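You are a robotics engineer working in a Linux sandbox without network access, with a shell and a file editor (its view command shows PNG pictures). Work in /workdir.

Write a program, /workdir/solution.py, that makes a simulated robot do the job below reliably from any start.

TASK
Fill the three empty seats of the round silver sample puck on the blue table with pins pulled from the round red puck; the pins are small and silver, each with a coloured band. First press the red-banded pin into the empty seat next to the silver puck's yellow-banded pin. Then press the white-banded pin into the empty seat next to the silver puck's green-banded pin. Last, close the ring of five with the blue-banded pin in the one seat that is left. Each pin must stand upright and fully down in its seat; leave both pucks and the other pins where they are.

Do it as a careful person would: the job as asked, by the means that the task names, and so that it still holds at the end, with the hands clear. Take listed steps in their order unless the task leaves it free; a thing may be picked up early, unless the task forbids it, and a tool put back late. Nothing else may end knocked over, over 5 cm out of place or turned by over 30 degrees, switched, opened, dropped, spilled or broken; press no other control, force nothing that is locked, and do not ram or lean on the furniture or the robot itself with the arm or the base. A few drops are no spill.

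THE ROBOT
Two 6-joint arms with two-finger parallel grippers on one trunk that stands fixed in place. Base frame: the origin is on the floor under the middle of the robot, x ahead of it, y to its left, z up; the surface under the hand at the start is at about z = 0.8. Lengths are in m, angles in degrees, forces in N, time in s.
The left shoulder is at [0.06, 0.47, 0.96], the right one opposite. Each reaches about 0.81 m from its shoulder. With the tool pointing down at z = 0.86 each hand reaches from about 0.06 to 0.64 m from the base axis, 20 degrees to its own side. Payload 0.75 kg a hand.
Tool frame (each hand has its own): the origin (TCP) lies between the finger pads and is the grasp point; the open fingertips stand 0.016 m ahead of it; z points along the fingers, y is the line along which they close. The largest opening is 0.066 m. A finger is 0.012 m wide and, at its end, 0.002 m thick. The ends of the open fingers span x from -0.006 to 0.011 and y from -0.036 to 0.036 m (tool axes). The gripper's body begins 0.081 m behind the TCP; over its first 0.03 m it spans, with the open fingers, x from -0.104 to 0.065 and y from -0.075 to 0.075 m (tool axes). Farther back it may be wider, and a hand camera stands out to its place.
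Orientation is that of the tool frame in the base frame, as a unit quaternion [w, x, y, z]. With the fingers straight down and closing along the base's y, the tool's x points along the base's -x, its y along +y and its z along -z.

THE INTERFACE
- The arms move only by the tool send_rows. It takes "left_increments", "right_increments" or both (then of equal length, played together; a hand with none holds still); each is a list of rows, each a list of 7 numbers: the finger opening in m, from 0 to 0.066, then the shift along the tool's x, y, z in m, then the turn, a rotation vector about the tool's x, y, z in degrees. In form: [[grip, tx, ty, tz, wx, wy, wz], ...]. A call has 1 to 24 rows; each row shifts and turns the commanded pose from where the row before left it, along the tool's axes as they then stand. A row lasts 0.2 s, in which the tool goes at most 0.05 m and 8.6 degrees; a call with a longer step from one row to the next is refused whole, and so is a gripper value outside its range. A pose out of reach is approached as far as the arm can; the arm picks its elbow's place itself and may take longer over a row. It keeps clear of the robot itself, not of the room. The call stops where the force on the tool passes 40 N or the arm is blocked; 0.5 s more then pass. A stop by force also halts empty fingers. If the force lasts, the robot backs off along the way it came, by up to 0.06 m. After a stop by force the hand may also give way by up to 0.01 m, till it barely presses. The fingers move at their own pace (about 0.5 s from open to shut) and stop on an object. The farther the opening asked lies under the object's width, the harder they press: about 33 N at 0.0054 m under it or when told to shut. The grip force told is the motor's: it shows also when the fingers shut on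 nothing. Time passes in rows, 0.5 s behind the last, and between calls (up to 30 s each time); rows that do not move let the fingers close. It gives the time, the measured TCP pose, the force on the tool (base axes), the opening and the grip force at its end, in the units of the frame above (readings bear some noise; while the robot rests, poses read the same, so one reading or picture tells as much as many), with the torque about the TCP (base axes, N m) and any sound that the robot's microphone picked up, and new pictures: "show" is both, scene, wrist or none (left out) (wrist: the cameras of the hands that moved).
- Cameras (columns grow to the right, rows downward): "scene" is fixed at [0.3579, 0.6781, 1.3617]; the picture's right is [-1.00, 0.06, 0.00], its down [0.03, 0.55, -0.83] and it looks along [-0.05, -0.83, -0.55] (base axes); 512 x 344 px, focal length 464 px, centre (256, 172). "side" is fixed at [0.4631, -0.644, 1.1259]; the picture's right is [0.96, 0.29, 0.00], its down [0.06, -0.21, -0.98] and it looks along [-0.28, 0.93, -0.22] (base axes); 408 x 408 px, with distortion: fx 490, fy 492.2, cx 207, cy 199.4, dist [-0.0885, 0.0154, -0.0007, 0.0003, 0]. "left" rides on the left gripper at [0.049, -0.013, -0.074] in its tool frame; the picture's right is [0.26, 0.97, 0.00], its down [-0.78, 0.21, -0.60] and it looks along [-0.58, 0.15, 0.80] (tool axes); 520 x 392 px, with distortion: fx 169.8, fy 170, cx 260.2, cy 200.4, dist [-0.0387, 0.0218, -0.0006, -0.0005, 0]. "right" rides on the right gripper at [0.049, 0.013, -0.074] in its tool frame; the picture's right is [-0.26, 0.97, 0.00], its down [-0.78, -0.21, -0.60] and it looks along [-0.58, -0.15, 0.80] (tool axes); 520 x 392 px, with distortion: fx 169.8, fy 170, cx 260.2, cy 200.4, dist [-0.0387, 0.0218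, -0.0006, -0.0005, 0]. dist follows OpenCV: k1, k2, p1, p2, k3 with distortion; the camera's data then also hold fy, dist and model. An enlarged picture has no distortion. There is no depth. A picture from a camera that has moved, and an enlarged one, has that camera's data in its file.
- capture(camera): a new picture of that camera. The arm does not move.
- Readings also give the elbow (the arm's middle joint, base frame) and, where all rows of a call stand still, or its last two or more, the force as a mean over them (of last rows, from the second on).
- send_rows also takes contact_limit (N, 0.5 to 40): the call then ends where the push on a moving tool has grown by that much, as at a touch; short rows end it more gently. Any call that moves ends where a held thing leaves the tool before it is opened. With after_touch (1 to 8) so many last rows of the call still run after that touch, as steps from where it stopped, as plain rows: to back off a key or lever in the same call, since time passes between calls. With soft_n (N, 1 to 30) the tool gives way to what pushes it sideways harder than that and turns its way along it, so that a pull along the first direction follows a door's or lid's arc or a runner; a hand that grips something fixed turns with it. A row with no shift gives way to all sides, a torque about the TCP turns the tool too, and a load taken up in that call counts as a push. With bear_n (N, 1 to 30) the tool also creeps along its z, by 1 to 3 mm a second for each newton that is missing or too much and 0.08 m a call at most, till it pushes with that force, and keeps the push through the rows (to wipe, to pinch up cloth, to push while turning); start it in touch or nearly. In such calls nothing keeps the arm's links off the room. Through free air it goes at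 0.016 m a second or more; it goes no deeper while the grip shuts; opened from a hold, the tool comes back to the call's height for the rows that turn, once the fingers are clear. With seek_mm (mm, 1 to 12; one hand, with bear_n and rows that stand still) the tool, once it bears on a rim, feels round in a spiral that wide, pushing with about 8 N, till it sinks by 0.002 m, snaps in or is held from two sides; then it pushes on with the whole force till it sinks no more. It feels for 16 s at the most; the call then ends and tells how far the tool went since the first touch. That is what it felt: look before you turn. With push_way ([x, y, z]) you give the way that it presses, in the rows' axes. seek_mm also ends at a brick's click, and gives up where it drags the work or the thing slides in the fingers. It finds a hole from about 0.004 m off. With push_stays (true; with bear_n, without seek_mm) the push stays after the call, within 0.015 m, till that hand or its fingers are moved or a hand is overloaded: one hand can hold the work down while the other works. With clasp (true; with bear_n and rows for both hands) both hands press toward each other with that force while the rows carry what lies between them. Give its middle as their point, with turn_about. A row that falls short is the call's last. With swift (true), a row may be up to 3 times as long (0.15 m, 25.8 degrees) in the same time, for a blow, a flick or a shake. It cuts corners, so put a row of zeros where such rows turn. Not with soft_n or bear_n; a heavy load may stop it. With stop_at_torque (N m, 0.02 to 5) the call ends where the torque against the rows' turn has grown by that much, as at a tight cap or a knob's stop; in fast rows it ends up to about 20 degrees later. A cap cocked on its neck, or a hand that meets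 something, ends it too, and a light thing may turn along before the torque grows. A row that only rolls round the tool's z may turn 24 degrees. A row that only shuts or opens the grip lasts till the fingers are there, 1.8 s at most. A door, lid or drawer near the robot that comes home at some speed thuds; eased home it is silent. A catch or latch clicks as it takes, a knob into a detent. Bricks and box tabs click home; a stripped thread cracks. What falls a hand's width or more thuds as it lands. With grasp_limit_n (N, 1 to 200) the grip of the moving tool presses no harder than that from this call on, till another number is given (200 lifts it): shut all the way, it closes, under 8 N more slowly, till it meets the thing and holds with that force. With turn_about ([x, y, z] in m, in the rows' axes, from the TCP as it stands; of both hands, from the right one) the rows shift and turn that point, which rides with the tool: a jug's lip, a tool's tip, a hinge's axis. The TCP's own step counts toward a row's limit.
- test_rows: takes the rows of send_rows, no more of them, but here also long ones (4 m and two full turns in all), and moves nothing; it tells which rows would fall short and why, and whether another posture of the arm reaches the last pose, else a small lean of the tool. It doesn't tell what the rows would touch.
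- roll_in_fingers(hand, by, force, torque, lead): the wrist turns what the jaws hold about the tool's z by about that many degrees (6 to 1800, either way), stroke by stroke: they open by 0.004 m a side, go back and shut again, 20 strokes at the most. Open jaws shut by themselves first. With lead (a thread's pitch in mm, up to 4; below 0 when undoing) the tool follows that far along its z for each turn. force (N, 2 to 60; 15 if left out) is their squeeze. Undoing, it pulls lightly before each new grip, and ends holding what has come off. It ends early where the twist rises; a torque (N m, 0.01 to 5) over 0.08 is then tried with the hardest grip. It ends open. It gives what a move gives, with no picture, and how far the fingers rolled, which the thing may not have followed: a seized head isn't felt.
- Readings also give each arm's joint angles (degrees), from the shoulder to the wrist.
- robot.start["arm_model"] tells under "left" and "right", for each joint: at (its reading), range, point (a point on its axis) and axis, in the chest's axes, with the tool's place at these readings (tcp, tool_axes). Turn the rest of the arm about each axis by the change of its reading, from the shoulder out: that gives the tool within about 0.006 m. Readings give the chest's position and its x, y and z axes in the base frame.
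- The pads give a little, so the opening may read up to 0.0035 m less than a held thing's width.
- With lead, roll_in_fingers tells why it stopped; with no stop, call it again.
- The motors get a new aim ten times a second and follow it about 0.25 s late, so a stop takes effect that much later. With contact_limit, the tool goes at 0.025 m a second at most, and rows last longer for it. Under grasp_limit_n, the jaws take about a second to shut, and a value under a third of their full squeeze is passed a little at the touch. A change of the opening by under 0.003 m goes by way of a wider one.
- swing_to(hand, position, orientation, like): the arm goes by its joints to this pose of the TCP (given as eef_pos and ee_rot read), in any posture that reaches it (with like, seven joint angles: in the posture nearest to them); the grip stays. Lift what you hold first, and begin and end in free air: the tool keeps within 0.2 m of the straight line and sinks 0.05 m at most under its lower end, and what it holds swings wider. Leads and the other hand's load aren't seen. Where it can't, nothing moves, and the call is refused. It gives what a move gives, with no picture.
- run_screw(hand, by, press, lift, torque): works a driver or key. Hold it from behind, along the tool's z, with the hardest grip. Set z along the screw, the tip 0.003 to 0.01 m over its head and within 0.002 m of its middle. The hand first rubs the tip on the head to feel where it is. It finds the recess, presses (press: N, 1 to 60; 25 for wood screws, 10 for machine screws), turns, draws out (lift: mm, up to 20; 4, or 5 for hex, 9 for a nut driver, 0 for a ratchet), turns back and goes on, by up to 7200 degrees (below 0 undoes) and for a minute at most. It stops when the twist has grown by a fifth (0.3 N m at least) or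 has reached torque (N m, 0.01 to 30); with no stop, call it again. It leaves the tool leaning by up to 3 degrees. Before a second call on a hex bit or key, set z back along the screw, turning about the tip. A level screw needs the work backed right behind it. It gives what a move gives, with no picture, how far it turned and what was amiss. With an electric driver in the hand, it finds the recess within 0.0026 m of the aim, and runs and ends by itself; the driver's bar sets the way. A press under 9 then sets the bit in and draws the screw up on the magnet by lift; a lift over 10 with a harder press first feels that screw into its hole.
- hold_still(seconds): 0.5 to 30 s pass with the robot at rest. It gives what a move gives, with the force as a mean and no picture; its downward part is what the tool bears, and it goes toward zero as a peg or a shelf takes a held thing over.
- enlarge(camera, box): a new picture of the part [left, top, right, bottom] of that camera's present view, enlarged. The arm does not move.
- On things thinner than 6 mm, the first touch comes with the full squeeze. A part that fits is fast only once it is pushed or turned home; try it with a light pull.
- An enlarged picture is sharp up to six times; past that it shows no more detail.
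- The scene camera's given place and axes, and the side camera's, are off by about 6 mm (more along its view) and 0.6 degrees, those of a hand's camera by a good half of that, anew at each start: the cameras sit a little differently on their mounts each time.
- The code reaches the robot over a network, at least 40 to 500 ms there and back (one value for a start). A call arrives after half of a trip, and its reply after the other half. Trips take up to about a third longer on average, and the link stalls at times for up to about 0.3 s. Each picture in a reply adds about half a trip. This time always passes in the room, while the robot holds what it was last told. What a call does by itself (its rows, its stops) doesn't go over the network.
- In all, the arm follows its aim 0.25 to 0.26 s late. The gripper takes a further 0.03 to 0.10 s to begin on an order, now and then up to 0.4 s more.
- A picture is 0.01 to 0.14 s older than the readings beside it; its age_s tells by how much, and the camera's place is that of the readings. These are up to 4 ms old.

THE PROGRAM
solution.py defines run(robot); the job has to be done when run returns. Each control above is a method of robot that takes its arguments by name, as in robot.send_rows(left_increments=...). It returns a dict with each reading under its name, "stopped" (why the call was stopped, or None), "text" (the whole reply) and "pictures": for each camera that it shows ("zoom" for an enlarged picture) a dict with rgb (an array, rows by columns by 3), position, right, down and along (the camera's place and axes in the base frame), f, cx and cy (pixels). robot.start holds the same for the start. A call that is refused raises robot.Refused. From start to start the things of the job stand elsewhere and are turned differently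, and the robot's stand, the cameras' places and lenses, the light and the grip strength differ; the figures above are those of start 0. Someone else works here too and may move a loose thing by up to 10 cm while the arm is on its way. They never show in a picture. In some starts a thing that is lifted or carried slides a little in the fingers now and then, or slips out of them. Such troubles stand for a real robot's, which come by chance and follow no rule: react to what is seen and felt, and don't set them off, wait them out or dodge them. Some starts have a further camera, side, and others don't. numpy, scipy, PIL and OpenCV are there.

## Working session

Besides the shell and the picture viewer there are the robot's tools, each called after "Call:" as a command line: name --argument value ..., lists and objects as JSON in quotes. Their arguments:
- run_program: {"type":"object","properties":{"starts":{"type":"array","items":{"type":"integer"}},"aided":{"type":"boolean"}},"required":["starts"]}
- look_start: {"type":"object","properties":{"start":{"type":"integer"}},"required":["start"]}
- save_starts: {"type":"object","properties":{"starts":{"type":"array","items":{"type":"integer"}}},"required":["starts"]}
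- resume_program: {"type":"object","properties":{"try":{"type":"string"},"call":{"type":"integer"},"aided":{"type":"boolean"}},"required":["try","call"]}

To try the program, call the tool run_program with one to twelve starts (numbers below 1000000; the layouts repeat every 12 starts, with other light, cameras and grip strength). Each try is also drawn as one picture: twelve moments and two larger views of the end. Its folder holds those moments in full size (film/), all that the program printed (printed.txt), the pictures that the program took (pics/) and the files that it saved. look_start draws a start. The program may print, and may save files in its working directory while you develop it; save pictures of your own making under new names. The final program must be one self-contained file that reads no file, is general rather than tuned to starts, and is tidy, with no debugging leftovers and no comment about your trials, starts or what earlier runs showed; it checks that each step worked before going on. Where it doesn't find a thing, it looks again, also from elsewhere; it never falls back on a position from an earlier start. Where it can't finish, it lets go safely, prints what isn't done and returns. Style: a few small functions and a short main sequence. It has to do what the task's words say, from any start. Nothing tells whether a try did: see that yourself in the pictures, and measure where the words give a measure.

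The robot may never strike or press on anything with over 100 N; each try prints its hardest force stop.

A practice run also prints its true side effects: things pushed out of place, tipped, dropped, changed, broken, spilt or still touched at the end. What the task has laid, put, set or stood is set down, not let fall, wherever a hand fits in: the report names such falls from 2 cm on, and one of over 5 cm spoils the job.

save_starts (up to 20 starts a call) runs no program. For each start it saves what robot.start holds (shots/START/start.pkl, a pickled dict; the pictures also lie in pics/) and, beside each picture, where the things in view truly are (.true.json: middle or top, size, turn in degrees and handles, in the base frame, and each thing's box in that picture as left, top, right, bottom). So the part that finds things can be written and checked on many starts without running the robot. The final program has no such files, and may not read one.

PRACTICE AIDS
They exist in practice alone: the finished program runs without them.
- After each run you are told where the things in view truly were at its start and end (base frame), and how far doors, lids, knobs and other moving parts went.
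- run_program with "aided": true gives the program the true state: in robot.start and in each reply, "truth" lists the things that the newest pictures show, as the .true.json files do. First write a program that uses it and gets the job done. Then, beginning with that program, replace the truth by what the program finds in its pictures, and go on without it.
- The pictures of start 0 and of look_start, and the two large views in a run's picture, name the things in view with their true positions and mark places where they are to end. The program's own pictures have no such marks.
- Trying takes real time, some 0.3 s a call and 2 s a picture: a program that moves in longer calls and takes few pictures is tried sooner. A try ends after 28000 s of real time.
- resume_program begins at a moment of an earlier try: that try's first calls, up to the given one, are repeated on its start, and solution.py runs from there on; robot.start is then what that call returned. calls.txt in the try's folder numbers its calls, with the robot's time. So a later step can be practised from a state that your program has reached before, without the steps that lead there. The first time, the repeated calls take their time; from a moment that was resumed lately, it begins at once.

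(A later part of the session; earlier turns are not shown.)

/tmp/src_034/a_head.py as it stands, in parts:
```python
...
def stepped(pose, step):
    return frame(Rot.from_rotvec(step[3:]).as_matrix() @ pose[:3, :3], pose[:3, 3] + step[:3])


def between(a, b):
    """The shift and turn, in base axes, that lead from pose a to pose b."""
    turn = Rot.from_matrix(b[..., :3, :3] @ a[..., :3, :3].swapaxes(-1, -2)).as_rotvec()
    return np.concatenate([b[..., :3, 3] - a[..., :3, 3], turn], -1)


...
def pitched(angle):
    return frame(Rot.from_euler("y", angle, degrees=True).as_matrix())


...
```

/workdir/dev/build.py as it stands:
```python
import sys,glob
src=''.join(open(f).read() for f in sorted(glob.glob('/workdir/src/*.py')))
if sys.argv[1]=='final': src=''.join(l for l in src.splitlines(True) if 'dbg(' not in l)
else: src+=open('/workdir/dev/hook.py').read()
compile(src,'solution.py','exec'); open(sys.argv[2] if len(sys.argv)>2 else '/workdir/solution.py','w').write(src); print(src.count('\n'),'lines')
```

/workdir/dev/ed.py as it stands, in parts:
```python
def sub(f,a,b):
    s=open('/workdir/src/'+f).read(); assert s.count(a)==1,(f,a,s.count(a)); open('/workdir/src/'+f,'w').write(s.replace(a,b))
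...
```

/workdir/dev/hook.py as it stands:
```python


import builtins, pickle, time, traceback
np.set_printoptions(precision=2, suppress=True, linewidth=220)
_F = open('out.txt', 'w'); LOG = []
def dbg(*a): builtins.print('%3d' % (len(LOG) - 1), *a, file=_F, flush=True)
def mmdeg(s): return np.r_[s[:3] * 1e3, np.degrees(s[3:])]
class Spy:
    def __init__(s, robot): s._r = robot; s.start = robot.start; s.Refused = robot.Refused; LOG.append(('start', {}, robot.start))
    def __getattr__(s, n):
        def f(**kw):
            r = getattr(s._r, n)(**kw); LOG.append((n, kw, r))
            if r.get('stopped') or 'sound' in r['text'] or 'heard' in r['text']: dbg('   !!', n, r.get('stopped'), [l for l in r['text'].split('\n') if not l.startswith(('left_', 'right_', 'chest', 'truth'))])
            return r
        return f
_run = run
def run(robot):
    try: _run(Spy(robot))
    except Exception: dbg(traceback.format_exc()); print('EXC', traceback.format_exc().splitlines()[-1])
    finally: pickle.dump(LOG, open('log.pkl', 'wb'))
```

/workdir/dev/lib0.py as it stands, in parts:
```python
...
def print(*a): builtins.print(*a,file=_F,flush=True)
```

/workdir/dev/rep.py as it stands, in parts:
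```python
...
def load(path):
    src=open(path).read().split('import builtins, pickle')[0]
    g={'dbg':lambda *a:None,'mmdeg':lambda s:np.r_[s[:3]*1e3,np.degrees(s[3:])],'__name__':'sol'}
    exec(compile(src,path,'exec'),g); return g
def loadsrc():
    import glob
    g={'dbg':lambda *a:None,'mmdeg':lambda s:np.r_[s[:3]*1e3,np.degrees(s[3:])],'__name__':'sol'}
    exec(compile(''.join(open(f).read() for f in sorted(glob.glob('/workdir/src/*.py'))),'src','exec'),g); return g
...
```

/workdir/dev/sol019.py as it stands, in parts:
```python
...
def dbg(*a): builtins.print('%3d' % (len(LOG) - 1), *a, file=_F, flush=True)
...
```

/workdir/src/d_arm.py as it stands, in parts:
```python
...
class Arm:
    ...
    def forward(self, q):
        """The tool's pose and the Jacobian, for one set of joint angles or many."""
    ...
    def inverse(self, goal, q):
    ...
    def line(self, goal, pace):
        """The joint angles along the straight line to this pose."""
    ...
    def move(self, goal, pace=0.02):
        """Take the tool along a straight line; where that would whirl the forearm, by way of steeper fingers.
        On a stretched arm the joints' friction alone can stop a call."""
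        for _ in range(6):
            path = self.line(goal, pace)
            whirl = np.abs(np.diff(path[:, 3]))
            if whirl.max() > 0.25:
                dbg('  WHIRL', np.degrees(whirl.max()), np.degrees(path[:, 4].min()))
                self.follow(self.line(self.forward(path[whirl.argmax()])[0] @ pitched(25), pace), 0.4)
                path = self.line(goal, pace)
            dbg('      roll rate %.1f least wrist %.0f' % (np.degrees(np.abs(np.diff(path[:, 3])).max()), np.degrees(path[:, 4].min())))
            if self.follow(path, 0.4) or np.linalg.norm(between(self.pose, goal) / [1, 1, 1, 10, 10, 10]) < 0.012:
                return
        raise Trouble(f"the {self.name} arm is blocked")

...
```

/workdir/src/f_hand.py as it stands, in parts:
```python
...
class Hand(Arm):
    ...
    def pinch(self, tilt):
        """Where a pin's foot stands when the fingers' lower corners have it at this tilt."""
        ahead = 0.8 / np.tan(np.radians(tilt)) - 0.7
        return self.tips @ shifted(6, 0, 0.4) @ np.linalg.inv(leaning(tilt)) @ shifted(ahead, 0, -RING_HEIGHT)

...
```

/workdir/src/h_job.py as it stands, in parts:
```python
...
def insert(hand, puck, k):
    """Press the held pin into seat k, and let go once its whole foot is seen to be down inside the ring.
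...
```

```bash
cd /workdir && python3 - <<'E'
import sys; sys.path.insert(0,'dev')
from ed import *
sub('d_arm.py','''            whirl = np.abs(np.diff(path[:, 3]))
            if whirl.max() > 0.25:
                dbg('  WHIRL', np.degrees(whirl.max()), np.degrees(path[:, 4].min()))
                self.follow(self.line(self.forward(path[whirl.argmax()])[0] @ pitched(25), pace), 0.4)
''','''            bend = np.degrees(np.abs(path[:, 4]))
            if bend.min() < min(15, bend[0], bend[-1]):
                dbg('  WHIRL', bend.min(), bend.argmin(), len(bend))
                self.follow(self.line(self.forward(path[bend.argmin()])[0] @ pitched(25), pace), 0.4)
''')
sub('d_arm.py','where that would whirl the forearm, by way of steeper fingers.','where the wrist would flip on it, by way of steeper fingers.')
E
cat dev/rep.py; cat > dev/flip.py <<'E'
import sys,pickle,itertools,numpy as np
sys.path.insert(0,'/workdir/dev'); from rep import *
np.set_printoptions(precision=1,suppress=True,linewidth=200)
g=loadsrc(); L=pickle.load(open('/workdir/runs/036_start14/log.pkl','rb'))
class R: start=L[0][2]
h=g['Hand'](R,'left'); worst=[]
def follow(path,learn):
    path=np.array(path); T.append(path); h.q=path[-1]; h.pose=h.forward(h.q)[0]; return True
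h.follow=follow
for (x,y),tilt in itertools.product([(.381,.14),(.36,.2),(.42,.17),(.397,.078)],(33,39,45)):
    h.foot=h.pinch(tilt); out=g['bearing'](np.array([x,y,0])-h.shoulder)
    goal=lambda sw,z:g['frame'](position=[x,y,z])@g['turned'](out+sw)@np.linalg.inv(h.foot)
    res=[]
    for a,b in ((30,-30),(30,-50),(30,0),(-30,20),(0,30),(0,-40),(40,-20)):
        h.q=h.inverse(goal(a,.87),np.radians([-out,35,80,0,50,0])); h.pose=h.forward(h.q)[0]; T=[]; w0=np.degrees(h.q[4])
        h.move(goal(b,.858),.008); P=np.degrees(np.vstack(T))
        foot=(h.forward(np.radians(P))[0]@h.foot)[:,2,3].min()
        res.append('%d>%d:%d w %.0f/%.0f/%.0f r%.0f rate %.0f z%.0f|'%(a,b,len(T),w0,P[:,4].min(),P[-1,4],np.abs(P[:,3]).max(),np.abs(np.diff(P[:,3])).max(),foot*1e3-822))
    print(x,y,tilt,*res)
E
OMP_NUM_THREADS=1 python3 dev/flip.py | grep -v WHIRL
```

```text
"""replay a logged run through a solution file; collect see_pin and read_pins calls"""
import pickle,sys,os,numpy as np
def load(path):
    src=open(path).read().split('import builtins, pickle')[0]
    g={'dbg':lambda *a:None,'mmdeg':lambda s:np.r_[s[:3]*1e3,np.degrees(s[3:])],'__name__':'sol'}
    exec(compile(src,path,'exec'),g); return g
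def loadsrc():
    import glob
    g={'dbg':lambda *a:None,'mmdeg':lambda s:np.r_[s[:3]*1e3,np.degrees(s[3:])],'__name__':'sol'}
    exec(compile(''.join(open(f).read() for f in sorted(glob.glob('/workdir/src/*.py'))),'src','exec'),g); return g
class Fake:
    class Refused(Exception): pass
    def __init__(s,L): s.L=L; s.i=0; s.start=L[0][2]
    def __getattr__(s,n):
        def f(**kw):
            s.i+=1; assert s.L[s.i][0]==n,(s.i,n,s.L[s.i][0]); return s.L[s.i][2]
        return f
if __name__=='__main__':
    run=sys.argv[1]; g=load(f'/workdir/runs/{run}/solution.py'); L=pickle.load(open(f'/workdir/runs/{run}/log.pkl','rb')); F=Fake(L); out=[]; reads=[]
    H=g['Hand']; old=H.see_pin; P=g['Puck']; oldr=P.read_pins
    def see(s,view=None):
        prior=s.pin.copy(); old(s,view)
        out.append(dict(i=F.i,pic=L[F.i][2]['pictures']['zoom'],cam=s.lens.pose.copy(),pose=s.pose.copy(),prior=prior,post=s.pin.copy(),close=view is not None,tips=s.tips.copy(),gap=s.gap,truth=L[F.i][2].get('truth')))
    def rd(s,view):
        oldr(s,view); reads.append(dict(i=F.i,pic=L[F.i][2]['pictures']['zoom'],cam=view.pose.copy(),pose=s.pose.copy(),name=s.name,bands=list(s.bands),truth=L[F.i][2].get('truth')))
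    H.see_pin=see; P.read_pins=rd
    try: g['run'](F)
    except Exception as e: print(run,repr(e))
    os.makedirs('/workdir/data',exist_ok=True)
    pickle.dump(out,open(f'/workdir/data/pins_{run}.pkl','wb')); pickle.dump(reads,open(f'/workdir/data/reads_{run}.pkl','wb')); print(run,len(out),F.i,len(L))
0.381 0.14 33 30>-30:1 w 33/18/31 r41 rate 9 z36| 30>-50:1 w 33/18/46 r43 rate 9 z36| 30>0:1 w 33/17/17 r39 rate 9 z36| -30>20:1 w 33/18/24 r39 rate 9 z36| 0>30:1 w 19/19/31 r41 rate 8 z36| 0>-40:1 w 19/19/38 r43 rate 9 z36| 40>-20:1 w 40/17/24 r41 rate 9 z36|
0.381 0.14 39 30>-30:2 w 30/28/29 r58 rate 8 z36| 30>-50:2 w 30/29/46 r55 rate 7 z36| 30>0:1 w 30/7/7 r55 rate 24 z36| -30>20:2 w 30/20/20 r58 rate 14 z36| 0>30:1 w 9/9/29 r58 rate 20 z36| 0>-40:1 w 9/9/37 r57 rate 21 z36| 40>-20:2 w 39/20/20 r58 rate 14 z36|
0.381 0.14 45 30>-30:2 w 30/23/29 r76 rate 11 z36| 30>-50:2 w 30/24/47 r72 rate 10 z36| 30>0:1 w 30/3/3 r175 rate 50 z36| -30>20:1 w 30/1/1 r175 rate 53 z36| 0>30:1 w -1/-29/-29 r104 rate 76 z36| 0>-40:1 w -1/-39/-39 r111 rate 78 z36| 40>-20:1 w 39/1/1 r175 rate 59 z36|
0.36 0.2 33 30>-30:2 w 31/29/29 r47 rate 7 z36| 30>-50:2 w 31/30/43 r46 rate 6 z36| 30>0:1 w 31/13/13 r44 rate 12 z36| -30>20:2 w 31/22/22 r44 rate 11 z36| 0>30:1 w 15/15/29 r47 rate 11 z36| 0>-40:1 w 15/15/36 r47 rate 11 z36| 40>-20:2 w 38/22/22 r45 rate 11 z36|
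0.36 0.2 39 30>-30:2 w 29/25/28 r65 rate 9 z36| 30>-50:2 w 29/26/44 r61 rate 8 z36| 30>0:1 w 29/3/3 r64 rate 44 z36| -30>20:2 w 29/19/19 r68 rate 15 z36| 0>30:1 w 6/6/28 r66 rate 32 z36| 0>-40:1 w 6/6/36 r65 rate 33 z36| 40>-20:2 w 38/19/19 r68 rate 15 z36|
0.36 0.2 45 30>-30:1 w 31/5/5 r175 rate 32 z31| 30>-50:1 w 31/3/3 r175 rate 32 z30| 30>0:1 w 31/7/7 r175 rate 27 z36| -30>20:1 w 31/5/5 r175 rate 26 z32| 0>30:1 w -4/-30/-30 r98 rate 43 z36| 0>-40:1 w -4/-39/-39 r107 rate 45 z36| 40>-20:1 w 40/6/6 r175 rate 33 z32|
0.42 0.17 33 30>-30:1 w 33/19/32 r40 rate 9 z36| 30>-50:1 w 33/19/46 r42 rate 9 z36| 30>0:1 w 33/17/17 r38 rate 9 z36| -30>20:1 w 33/18/25 r38 rate 9 z36| 0>30:1 w 20/20/32 r40 rate 8 z36| 0>-40:1 w 20/20/39 r42 rate 8 z36| 40>-20:1 w 40/18/25 r40 rate 9 z36|
0.42 0.17 39 30>-30:2 w 30/28/29 r57 rate 8 z36| 30>-50:2 w 30/29/46 r54 rate 7 z36| 30>0:1 w 30/8/8 r54 rate 22 z36| -30>20:2 w 30/20/20 r56 rate 14 z36| 0>30:1 w 10/10/29 r57 rate 19 z36| 0>-40:1 w 10/10/38 r56 rate 20 z36| 40>-20:2 w 39/20/20 r56 rate 14 z36|
0.42 0.17 45 30>-30:2 w 30/23/29 r75 rate 10 z36| 30>-50:2 w 30/25/47 r71 rate 9 z36| 30>0:1 w 30/3/3 r175 rate 57 z36| -30>20:2 w 30/17/20 r84 rate 15 z36| 0>30:1 w -0/-29/-29 r105 rate 84 z36| 0>-40:1 w -0/-39/-39 r112 rate 87 z36| 40>-20:2 w 39/17/20 r84 rate 15 z36|
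0.397 0.078 33 30>-30:1 w 36/23/35 r36 rate 7 z36| 30>-50:1 w 36/23/50 r39 rate 7 z36| 30>0:1 w 36/22/22 r34 rate 7 z36| -30>20:1 w 36/23/28 r34 rate 7 z36| 0>30:1 w 24/24/35 r36 rate 6 z36| 0>-40:1 w 24/24/42 r38 rate 7 z36| 40>-20:1 w 43/22/28 r37 rate 7 z36|
0.397 0.078 39 30>-30:2 w 32/31/31 r50 rate 7 z36| 30>-50:2 w 32/32/48 r48 rate 6 z36| 30>0:1 w 32/12/12 r48 rate 14 z36| -30>20:2 w 32/23/23 r48 rate 12 z36| 0>30:1 w 14/14/31 r50 rate 13 z36| 0>-40:1 w 14/14/40 r50 rate 14 z36| 40>-20:2 w 41/23/23 r48 rate 12 z36|
0.397 0.078 45 30>-30:2 w 31/26/30 r68 rate 9 z36| 30>-50:2 w 31/27/49 r65 rate 8 z36| 30>0:1 w 31/2/2 r70 rate 59 z36| -30>20:2 w 31/19/20 r72 rate 15 z36| 0>30:1 w 4/4/30 r70 rate 45 z36| 0>-40:1 w 4/4/39 r69 rate 46 z36| 40>-20:2 w 40/19/20 r72 rate 15 z36|
```

```bash
cd /workdir && python3 - <<'E'
import sys; sys.path.insert(0,'dev')
from ed import *
sub('d_arm.py','''            bend = np.degrees(np.abs(path[:, 4]))
            if bend.min() < min(15, bend[0], bend[-1]):
                dbg('  WHIRL', bend.min(), bend.argmin(), len(bend))
                self.follow(self.line(self.forward(path[bend.argmin()])[0] @ pitched(25), pace), 0.4)
''','''            wrist = np.degrees(path[:, 4])
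            if wrist.min() < min(15, wrist[0] - 5):
                dbg('  WHIRL', wrist.min(), wrist.argmin(), len(wrist))
                self.follow(self.line(stepped(self.pose, between(self.pose, goal) / 2) @ pitched(25), pace), 0.4)
''')
E
sed -i 's/((30,-30),(30,-50),(30,0),(-30,20),(0,30),(0,-40),(40,-20))/((30,-30),(30,-50),(30,-10),(-30,20),(20,-30),(-20,60),(40,-20))/; s/(33,39,45)/(39,45)/' dev/flip.py; OMP_NUM_THREADS=1 python3 dev/flip.py | grep -v WHIRL
```

```text
0.381 0.14 39 30>-30:2 w 30/27/29 r58 rate 8 z36| 30>-50:2 w 30/28/46 r55 rate 7 z36| 30>-10:2 w 30/12/12 r55 rate 20 z36| -30>20:2 w 30/20/20 r58 rate 13 z36| 20>-30:2 w 21/21/29 r58 rate 12 z36| -20>60:2 w 21/21/54 r53 rate 10 z36| 40>-20:2 w 39/20/20 r58 rate 12 z36|
0.381 0.14 45 30>-30:2 w 30/23/29 r76 rate 10 z36| 30>-50:2 w 30/22/47 r72 rate 10 z36| 30>-10:2 w 30/8/10 r101 rate 35 z36| -30>20:2 w 30/16/20 r86 rate 17 z36| 20>-30:2 w 20/17/29 r79 rate 15 z36| -20>60:2 w 20/15/56 r79 rate 15 z36| 40>-20:2 w 39/15/20 r86 rate 16 z36|
0.36 0.2 39 30>-30:2 w 29/25/28 r65 rate 9 z36| 30>-50:2 w 29/25/44 r61 rate 8 z36| 30>-10:2 w 29/10/10 r65 rate 28 z36| -30>20:2 w 29/18/19 r68 rate 14 z36| 20>-30:2 w 20/20/28 r65 rate 12 z36| -20>60:2 w 20/19/52 r61 rate 11 z36| 40>-20:2 w 38/18/19 r68 rate 13 z36|
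0.36 0.2 45 30>-30:2 w 31/21/30 r82 rate 12 z36| 30>-50:2 w 31/19/47 r78 rate 11 z36| 30>-10:2 w 31/7/12 r118 rate 42 z36| -30>20:2 w 31/14/21 r95 rate 19 z36| 20>-30:2 w 21/15/30 r88 rate 17 z36| -20>60:2 w 21/13/55 r88 rate 18 z36| 40>-20:2 w 40/13/21 r95 rate 19 z36|
0.42 0.17 39 30>-30:2 w 30/28/29 r57 rate 8 z36| 30>-50:2 w 30/28/46 r54 rate 7 z36| 30>-10:2 w 30/12/12 r54 rate 19 z36| -30>20:2 w 30/20/20 r56 rate 13 z36| 20>-30:2 w 22/22/29 r57 rate 11 z36| -20>60:2 w 22/21/54 r51 rate 9 z36| 40>-20:2 w 39/20/20 r56 rate 12 z36|
0.42 0.17 45 30>-30:2 w 30/23/29 r75 rate 10 z36| 30>-50:2 w 30/22/47 r71 rate 10 z36| 30>-10:2 w 30/8/10 r98 rate 33 z36| -30>20:2 w 30/16/20 r84 rate 16 z36| 20>-30:2 w 20/17/29 r78 rate 15 z36| -20>60:2 w 20/15/56 r78 rate 14 z36| 40>-20:2 w 39/16/20 r84 rate 16 z36|
0.397 0.078 39 30>-30:2 w 32/31/31 r50 rate 7 z36| 30>-50:2 w 32/31/48 r48 rate 6 z36| 30>-10:2 w 32/15/15 r48 rate 13 z36| -30>20:2 w 32/23/23 r48 rate 11 z36| 20>-30:2 w 24/24/31 r50 rate 10 z36| -20>60:2 w 24/24/57 r46 rate 8 z36| 40>-20:2 w 41/23/23 r48 rate 10 z36|
0.397 0.078 45 30>-30:2 w 31/26/30 r68 rate 9 z36| 30>-50:2 w 31/25/49 r65 rate 8 z36| 30>-10:2 w 31/10/10 r73 rate 30 z36| -30>20:2 w 31/19/20 r72 rate 14 z36| 20>-30:2 w 21/20/30 r68 rate 13 z36| -20>60:2 w 21/18/58 r67 rate 12 z36| 40>-20:2 w 40/18/20 r72 rate 14 z36|
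```

```bash
cd /workdir && python3 dev/build.py dev
```

```text
1179 lines
```

Call:
run_program --starts '[14,38,50,55]' --aided true

```text
start 14: the program ran to its end; ended at 357 s after 168 calls; force stops 0; side effects: none; picture: runs/037_start14/film.png
truly, at the start (base frame, m): red sample pin middle [0.385, -0.163, 0.831], turned -90.0 degrees; seat of the silver sample puck top [0.401, 0.146, 0.822], turned -127.0 degrees; white sample pin middle [0.365, -0.148, 0.831], turned -90.0 degrees; seat of the silver sample puck top [0.361, 0.147, 0.822], turned -127.0 degrees; blue sample pin middle [0.405, -0.148, 0.831], turned -90.0 degrees; seat of the silver sample puck top [0.381, 0.161, 0.822], turned -127.0 degrees; yellow sample pin middle [0.373, -0.125, 0.831], turned -90.0 degrees; green sample pin middle [0.397, -0.125, 0.831], turned -90.0 degrees; red sample puck middle [0.385, -0.142, 0.812], turned -90.0 degrees; green sample pin middle [0.368, 0.123, 0.831], turned -127.0 degrees; yellow sample pin middle [0.393, 0.123, 0.831], turned -127.0 degrees; silver sample puck middle [0.381, 0.14, 0.812], turned -127.0 degrees; tool head middle [0.605, -0.254, 0.825], turned 147.0 degrees; scan button middle [0.738, -0.15, 0.863], slid to -0.0 (shut 0.0, open 0.003); right shutter button middle [0.738, -0.06, 0.863], slid to -0.0 (shut 0.0, open 0.003)
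truly, at the end (base frame, m): red sample pin middle [0.401, 0.148, 0.831], turned -63.0 degrees; seat of the silver sample puck top [0.401, 0.149, 0.822], turned -127.0 degrees; white sample pin middle [0.36, 0.149, 0.831], turned -58.0 degrees; seat of the silver sample puck top [0.361, 0.149, 0.822], turned -127.0 degrees; blue sample pin middle [0.381, 0.163, 0.831], turned -86.0 degrees; seat of the silver sample puck top [0.381, 0.163, 0.822], turned -127.0 degrees; x-ray lamp middle [0.564, -0.55, 0.885], turned -90.0 degrees; left shutter lamp middle [0.602, -0.473, 0.885], turned -90.0 degrees; right shutter lamp middle [0.549, -0.626, 0.885], turned -90.0 degrees; green sample pin middle [0.368, 0.126, 0.831], turned -127.0 degrees; silver sample puck middle [0.381, 0.143, 0.812], turned -127.0 degrees; yellow sample pin middle [0.371, -0.124, 0.831], turned -86.0 degrees; red sample puck middle [0.385, -0.14, 0.812], turned -86.0 degrees; yellow sample pin middle [0.393, 0.125, 0.831], turned -127.0 degrees; green sample pin middle [0.396, -0.122, 0.831], turned -86.0 degrees; left mirror knob middle [0.69, -0.487, 1.039], turned to 0.0 degrees (shut -150.0, open 150.0)
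truly, parts that move: scan button slides from 0 (shut) to 3 (open) mm: -0 at the start, -0 to -0 on the way, -0 at the end; right shutter button slides from 0 (shut) to 3 (open) mm: -0 at the start, -0 to -0 on the way, -0 at the end; table top drawer slides from 0 (shut) to 340 (open) mm: 0 at the start, 0 to 0 on the way, 0 at the end; x-ray start button slides from 0 (shut) to 3 (open) mm: -0 at the start, -0 to -0 on the way, -0 at the end; x-ray off button slides from 0 (shut) to 3 (open) mm: -0 at the start, -0 to -0 on the way, -0 at the end; left shutter button slides from 0 (shut) to 3 (open) mm: -0 at the start, -0 to -0 on the way, -0 at the end; left mirror knob turns from -150 (shut) to 150 (open) degrees: 0 at the start, 0 to 0 on the way, 0 at the end

start 38: the program ran to its end; ended at 381 s after 158 calls; force stops 0; side effects: none; picture: runs/037_start38/film.png
truly, at the start (base frame, m): red sample pin middle [0.385, -0.163, 0.831], turned -90.0 degrees; seat of the silver sample puck top [0.401, 0.146, 0.822], turned -127.0 degrees; white sample pin middle [0.365, -0.149, 0.831], turned -90.0 degrees; seat of the silver sample puck top [0.361, 0.147, 0.822], turned -127.0 degrees; blue sample pin middle [0.405, -0.149, 0.831], turned -90.0 degrees; seat of the silver sample puck top [0.381, 0.161, 0.822], turned -127.0 degrees; yellow sample pin middle [0.373, -0.125, 0.831], turned -90.0 degrees; green sample pin middle [0.397, -0.125, 0.831], turned -90.0 degrees; red sample puck middle [0.385, -0.142, 0.812], turned -90.0 degrees; green sample pin middle [0.368, 0.123, 0.831], turned -127.0 degrees; yellow sample pin middle [0.393, 0.123, 0.831], turned -127.0 degrees; silver sample puck middle [0.381, 0.14, 0.812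], turned -127.0 degrees; tool head middle [0.605, -0.254, 0.825], turned 147.0 degrees; scan button middle [0.738, -0.15, 0.863], slid to -0.0 (shut 0.0, open 0.003); right shutter button middle [0.738, -0.06, 0.863], slid to -0.0 (shut 0.0, open 0.003)
truly, at the end (base frame, m): red sample pin middle [0.4, 0.147, 0.831], turned -64.0 degrees; seat of the silver sample puck top [0.4, 0.147, 0.822], turned -127.0 degrees; white sample pin middle [0.36, 0.148, 0.831], turned -66.0 degrees; seat of the silver sample puck top [0.36, 0.148, 0.822], turned -127.0 degrees; blue sample pin middle [0.381, 0.161, 0.831], turned -83.0 degrees; seat of the silver sample puck top [0.381, 0.162, 0.822], turned -127.0 degrees; x-ray lamp middle [0.563, -0.55, 0.885], turned -90.0 degrees; left shutter lamp middle [0.602, -0.473, 0.885], turned -90.0 degrees; right shutter lamp middle [0.549, -0.626, 0.885], turned -90.0 degrees; green sample pin middle [0.367, 0.125, 0.831], turned -127.0 degrees; silver sample puck middle [0.38, 0.141, 0.812], turned -127.0 degrees; yellow sample pin middle [0.373, -0.126, 0.831], turned -86.0 degrees; red sample puck middle [0.387, -0.142, 0.812], turned -86.0 degrees; yellow sample pin middle [0.392, 0.124, 0.831], turned -127.0 degrees; green sample pin middle [0.398, -0.124, 0.831], turned -86.0 degrees; left mirror knob middle [0.69, -0.488, 1.039], turned to 0.0 degrees (shut -150.0, open 150.0)
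truly, parts that move: scan button slides from 0 (shut) to 3 (open) mm: -0 at the start, -0 to -0 on the way, -0 at the end; right shutter button slides from 0 (shut) to 3 (open) mm: -0 at the start, -0 to -0 on the way, -0 at the end; table top drawer slides from 0 (shut) to 340 (open) mm: 0 at the start, 0 to 0 on the way, 0 at the end; x-ray off button slides from 0 (shut) to 3 (open) mm: -0 at the start, -0 to -0 on the way, -0 at the end; x-ray start button slides from 0 (shut) to 3 (open) mm: -0 at the start, -0 to -0 on the way, -0 at the end; left shutter button slides from 0 (shut) to 3 (open) mm: -0 at the start, -0 to -0 on the way, -0 at the end; left mirror knob turns from -150 (shut) to 150 (open) degrees: 0 at the start, 0 to 0 on the way, 0 at the end

start 50: the program ran to its end; ended at 342 s after 140 calls; force stops 0; side effects: none; picture: runs/037_start50/film.png
truly, at the start (base frame, m): red sample pin middle [0.385, -0.163, 0.831], turned -90.0 degrees; seat of the silver sample puck top [0.401, 0.146, 0.822], turned -127.0 degrees; white sample pin middle [0.365, -0.148, 0.831], turned -90.0 degrees; seat of the silver sample puck top [0.361, 0.147, 0.822], turned -127.0 degrees; blue sample pin middle [0.405, -0.148, 0.831], turned -90.0 degrees; seat of the silver sample puck top [0.381, 0.161, 0.822], turned -127.0 degrees; green sample pin middle [0.368, 0.123, 0.831], turned -127.0 degrees; yellow sample pin middle [0.393, 0.123, 0.831], turned -127.0 degrees; silver sample puck middle [0.381, 0.14, 0.812], turned -127.0 degrees; yellow sample pin middle [0.373, -0.125, 0.831], turned -90.0 degrees; green sample pin middle [0.397, -0.125, 0.831], turned -90.0 degrees; red sample puck middle [0.385, -0.142, 0.812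], turned -90.0 degrees; tool head middle [0.605, -0.254, 0.825], turned 147.0 degrees; x-ray off button middle [0.738, 0.12, 0.863], slid to -0.0 (shut 0.0, open 0.003); left shutter button middle [0.738, 0.03, 0.863], slid to -0.0 (shut 0.0, open 0.003); x-ray start button middle [0.738, 0.21, 0.863], slid to -0.0 (shut 0.0, open 0.003)
truly, at the end (base frame, m): red sample pin middle [0.4, 0.143, 0.831], turned -93.0 degrees; seat of the silver sample puck top [0.4, 0.143, 0.822], turned -129.0 degrees; white sample pin middle [0.36, 0.145, 0.831], turned -122.0 degrees; seat of the silver sample puck top [0.36, 0.145, 0.822], turned -129.0 degrees; blue sample pin middle [0.38, 0.158, 0.831], turned -134.0 degrees; seat of the silver sample puck top [0.381, 0.158, 0.822], turned -129.0 degrees; x-ray lamp middle [0.564, -0.55, 0.885], turned -90.0 degrees; left shutter lamp middle [0.602, -0.473, 0.885], turned -90.0 degrees; right shutter lamp middle [0.549, -0.626, 0.885], turned -90.0 degrees; yellow sample pin middle [0.373, -0.125, 0.831], turned -89.0 degrees; red sample puck middle [0.385, -0.142, 0.812], turned -89.0 degrees; green sample pin middle [0.367, 0.121, 0.831], turned -129.0 degrees; silver sample puck middle [0.38, 0.137, 0.812], turned -129.0 degrees; green sample pin middle [0.398, -0.125, 0.831], turned -89.0 degrees; yellow sample pin middle [0.391, 0.12, 0.831], turned -129.0 degrees; left mirror knob middle [0.69, -0.487, 1.039], turned to 0.0 degrees (shut -150.0, open 150.0)
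truly, parts that move: x-ray off button slides from 0 (shut) to 3 (open) mm: -0 at the start, -0 to -0 on the way, -0 at the end; left shutter button slides from 0 (shut) to 3 (open) mm: -0 at the start, -0 to -0 on the way, -0 at the end; x-ray start button slides from 0 (shut) to 3 (open) mm: -0 at the start, -0 to -0 on the way, -0 at the end; right shutter button slides from 0 (shut) to 3 (open) mm: -0 at the start, -0 to -0 on the way, -0 at the end; scan button slides from 0 (shut) to 3 (open) mm: -0 at the start, -0 to -0 on the way, -0 at the end; table top drawer slides from 0 (shut) to 340 (open) mm: 0 at the start, 0 to 0 on the way, 0 at the end; left mirror knob turns from -150 (shut) to 150 (open) degrees: 0 at the start, 0 to 0 on the way, 0 at the end
solution.py:575: RuntimeWarning: invalid value encountered in scalar divide
  dbg('    colour', self.name, *[np.round(c[0] / c[1], 2) for c in colours])

start 55: the program ran to its end; ended at 378 s after 179 calls; force stops 0; side effects: none; picture: runs/037_start55/film.png
truly, at the start (base frame, m): red sample pin middle [0.613, -0.171, 0.831], turned -90.0 degrees; seat of the silver sample puck top [0.52, 0.098, 0.822], turned -10.0 degrees; white sample pin middle [0.593, -0.157, 0.831], turned -90.0 degrees; seat of the silver sample puck top [0.537, 0.062, 0.822], turned -10.0 degrees; blue sample pin middle [0.633, -0.157, 0.831], turned -90.0 degrees; seat of the silver sample puck top [0.515, 0.074, 0.822], turned -10.0 degrees; yellow sample pin middle [0.544, 0.101, 0.831], turned -10.0 degrees; silver sample puck middle [0.534, 0.083, 0.812], turned -10.0 degrees; green sample pin middle [0.555, 0.079, 0.831], turned -10.0 degrees; yellow sample pin middle [0.601, -0.133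, 0.831], turned -90.0 degrees; green sample pin middle [0.625, -0.133, 0.831], turned -90.0 degrees; red sample puck middle [0.613, -0.15, 0.812], turned -90.0 degrees
truly, at the end (base frame, m): red sample pin middle [0.519, 0.096, 0.831], turned -102.0 degrees; seat of the silver sample puck top [0.518, 0.096, 0.822], turned -11.0 degrees; white sample pin middle [0.536, 0.06, 0.831], turned -59.0 degrees; seat of the silver sample puck top [0.535, 0.06, 0.822], turned -11.0 degrees; blue sample pin middle [0.514, 0.071, 0.831], turned -53.0 degrees; seat of the silver sample puck top [0.513, 0.072, 0.822], turned -11.0 degrees
truly, parts that move: left shutter button slides from 0 (shut) to 3 (open) mm: -0 at the start, -0 to -0 on the way, -0 at the end; x-ray off button slides from 0 (shut) to 3 (open) mm: -0 at the start, -0 to -0 on the way, -0 at the end; right shutter button slides from 0 (shut) to 3 (open) mm: -0 at the start, -0 to -0 on the way, -0 at the end; x-ray start button slides from 0 (shut) to 3 (open) mm: -0 at the start, -0 to -0 on the way, -0 at the end; scan button slides from 0 (shut) to 3 (open) mm: -0 at the start, -0 to -0 on the way, -0 at the end; voltage dial turns from 0 (shut) to 270 (open) degrees: 270 at the start, 270 to 270 on the way, 270 at the end
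```

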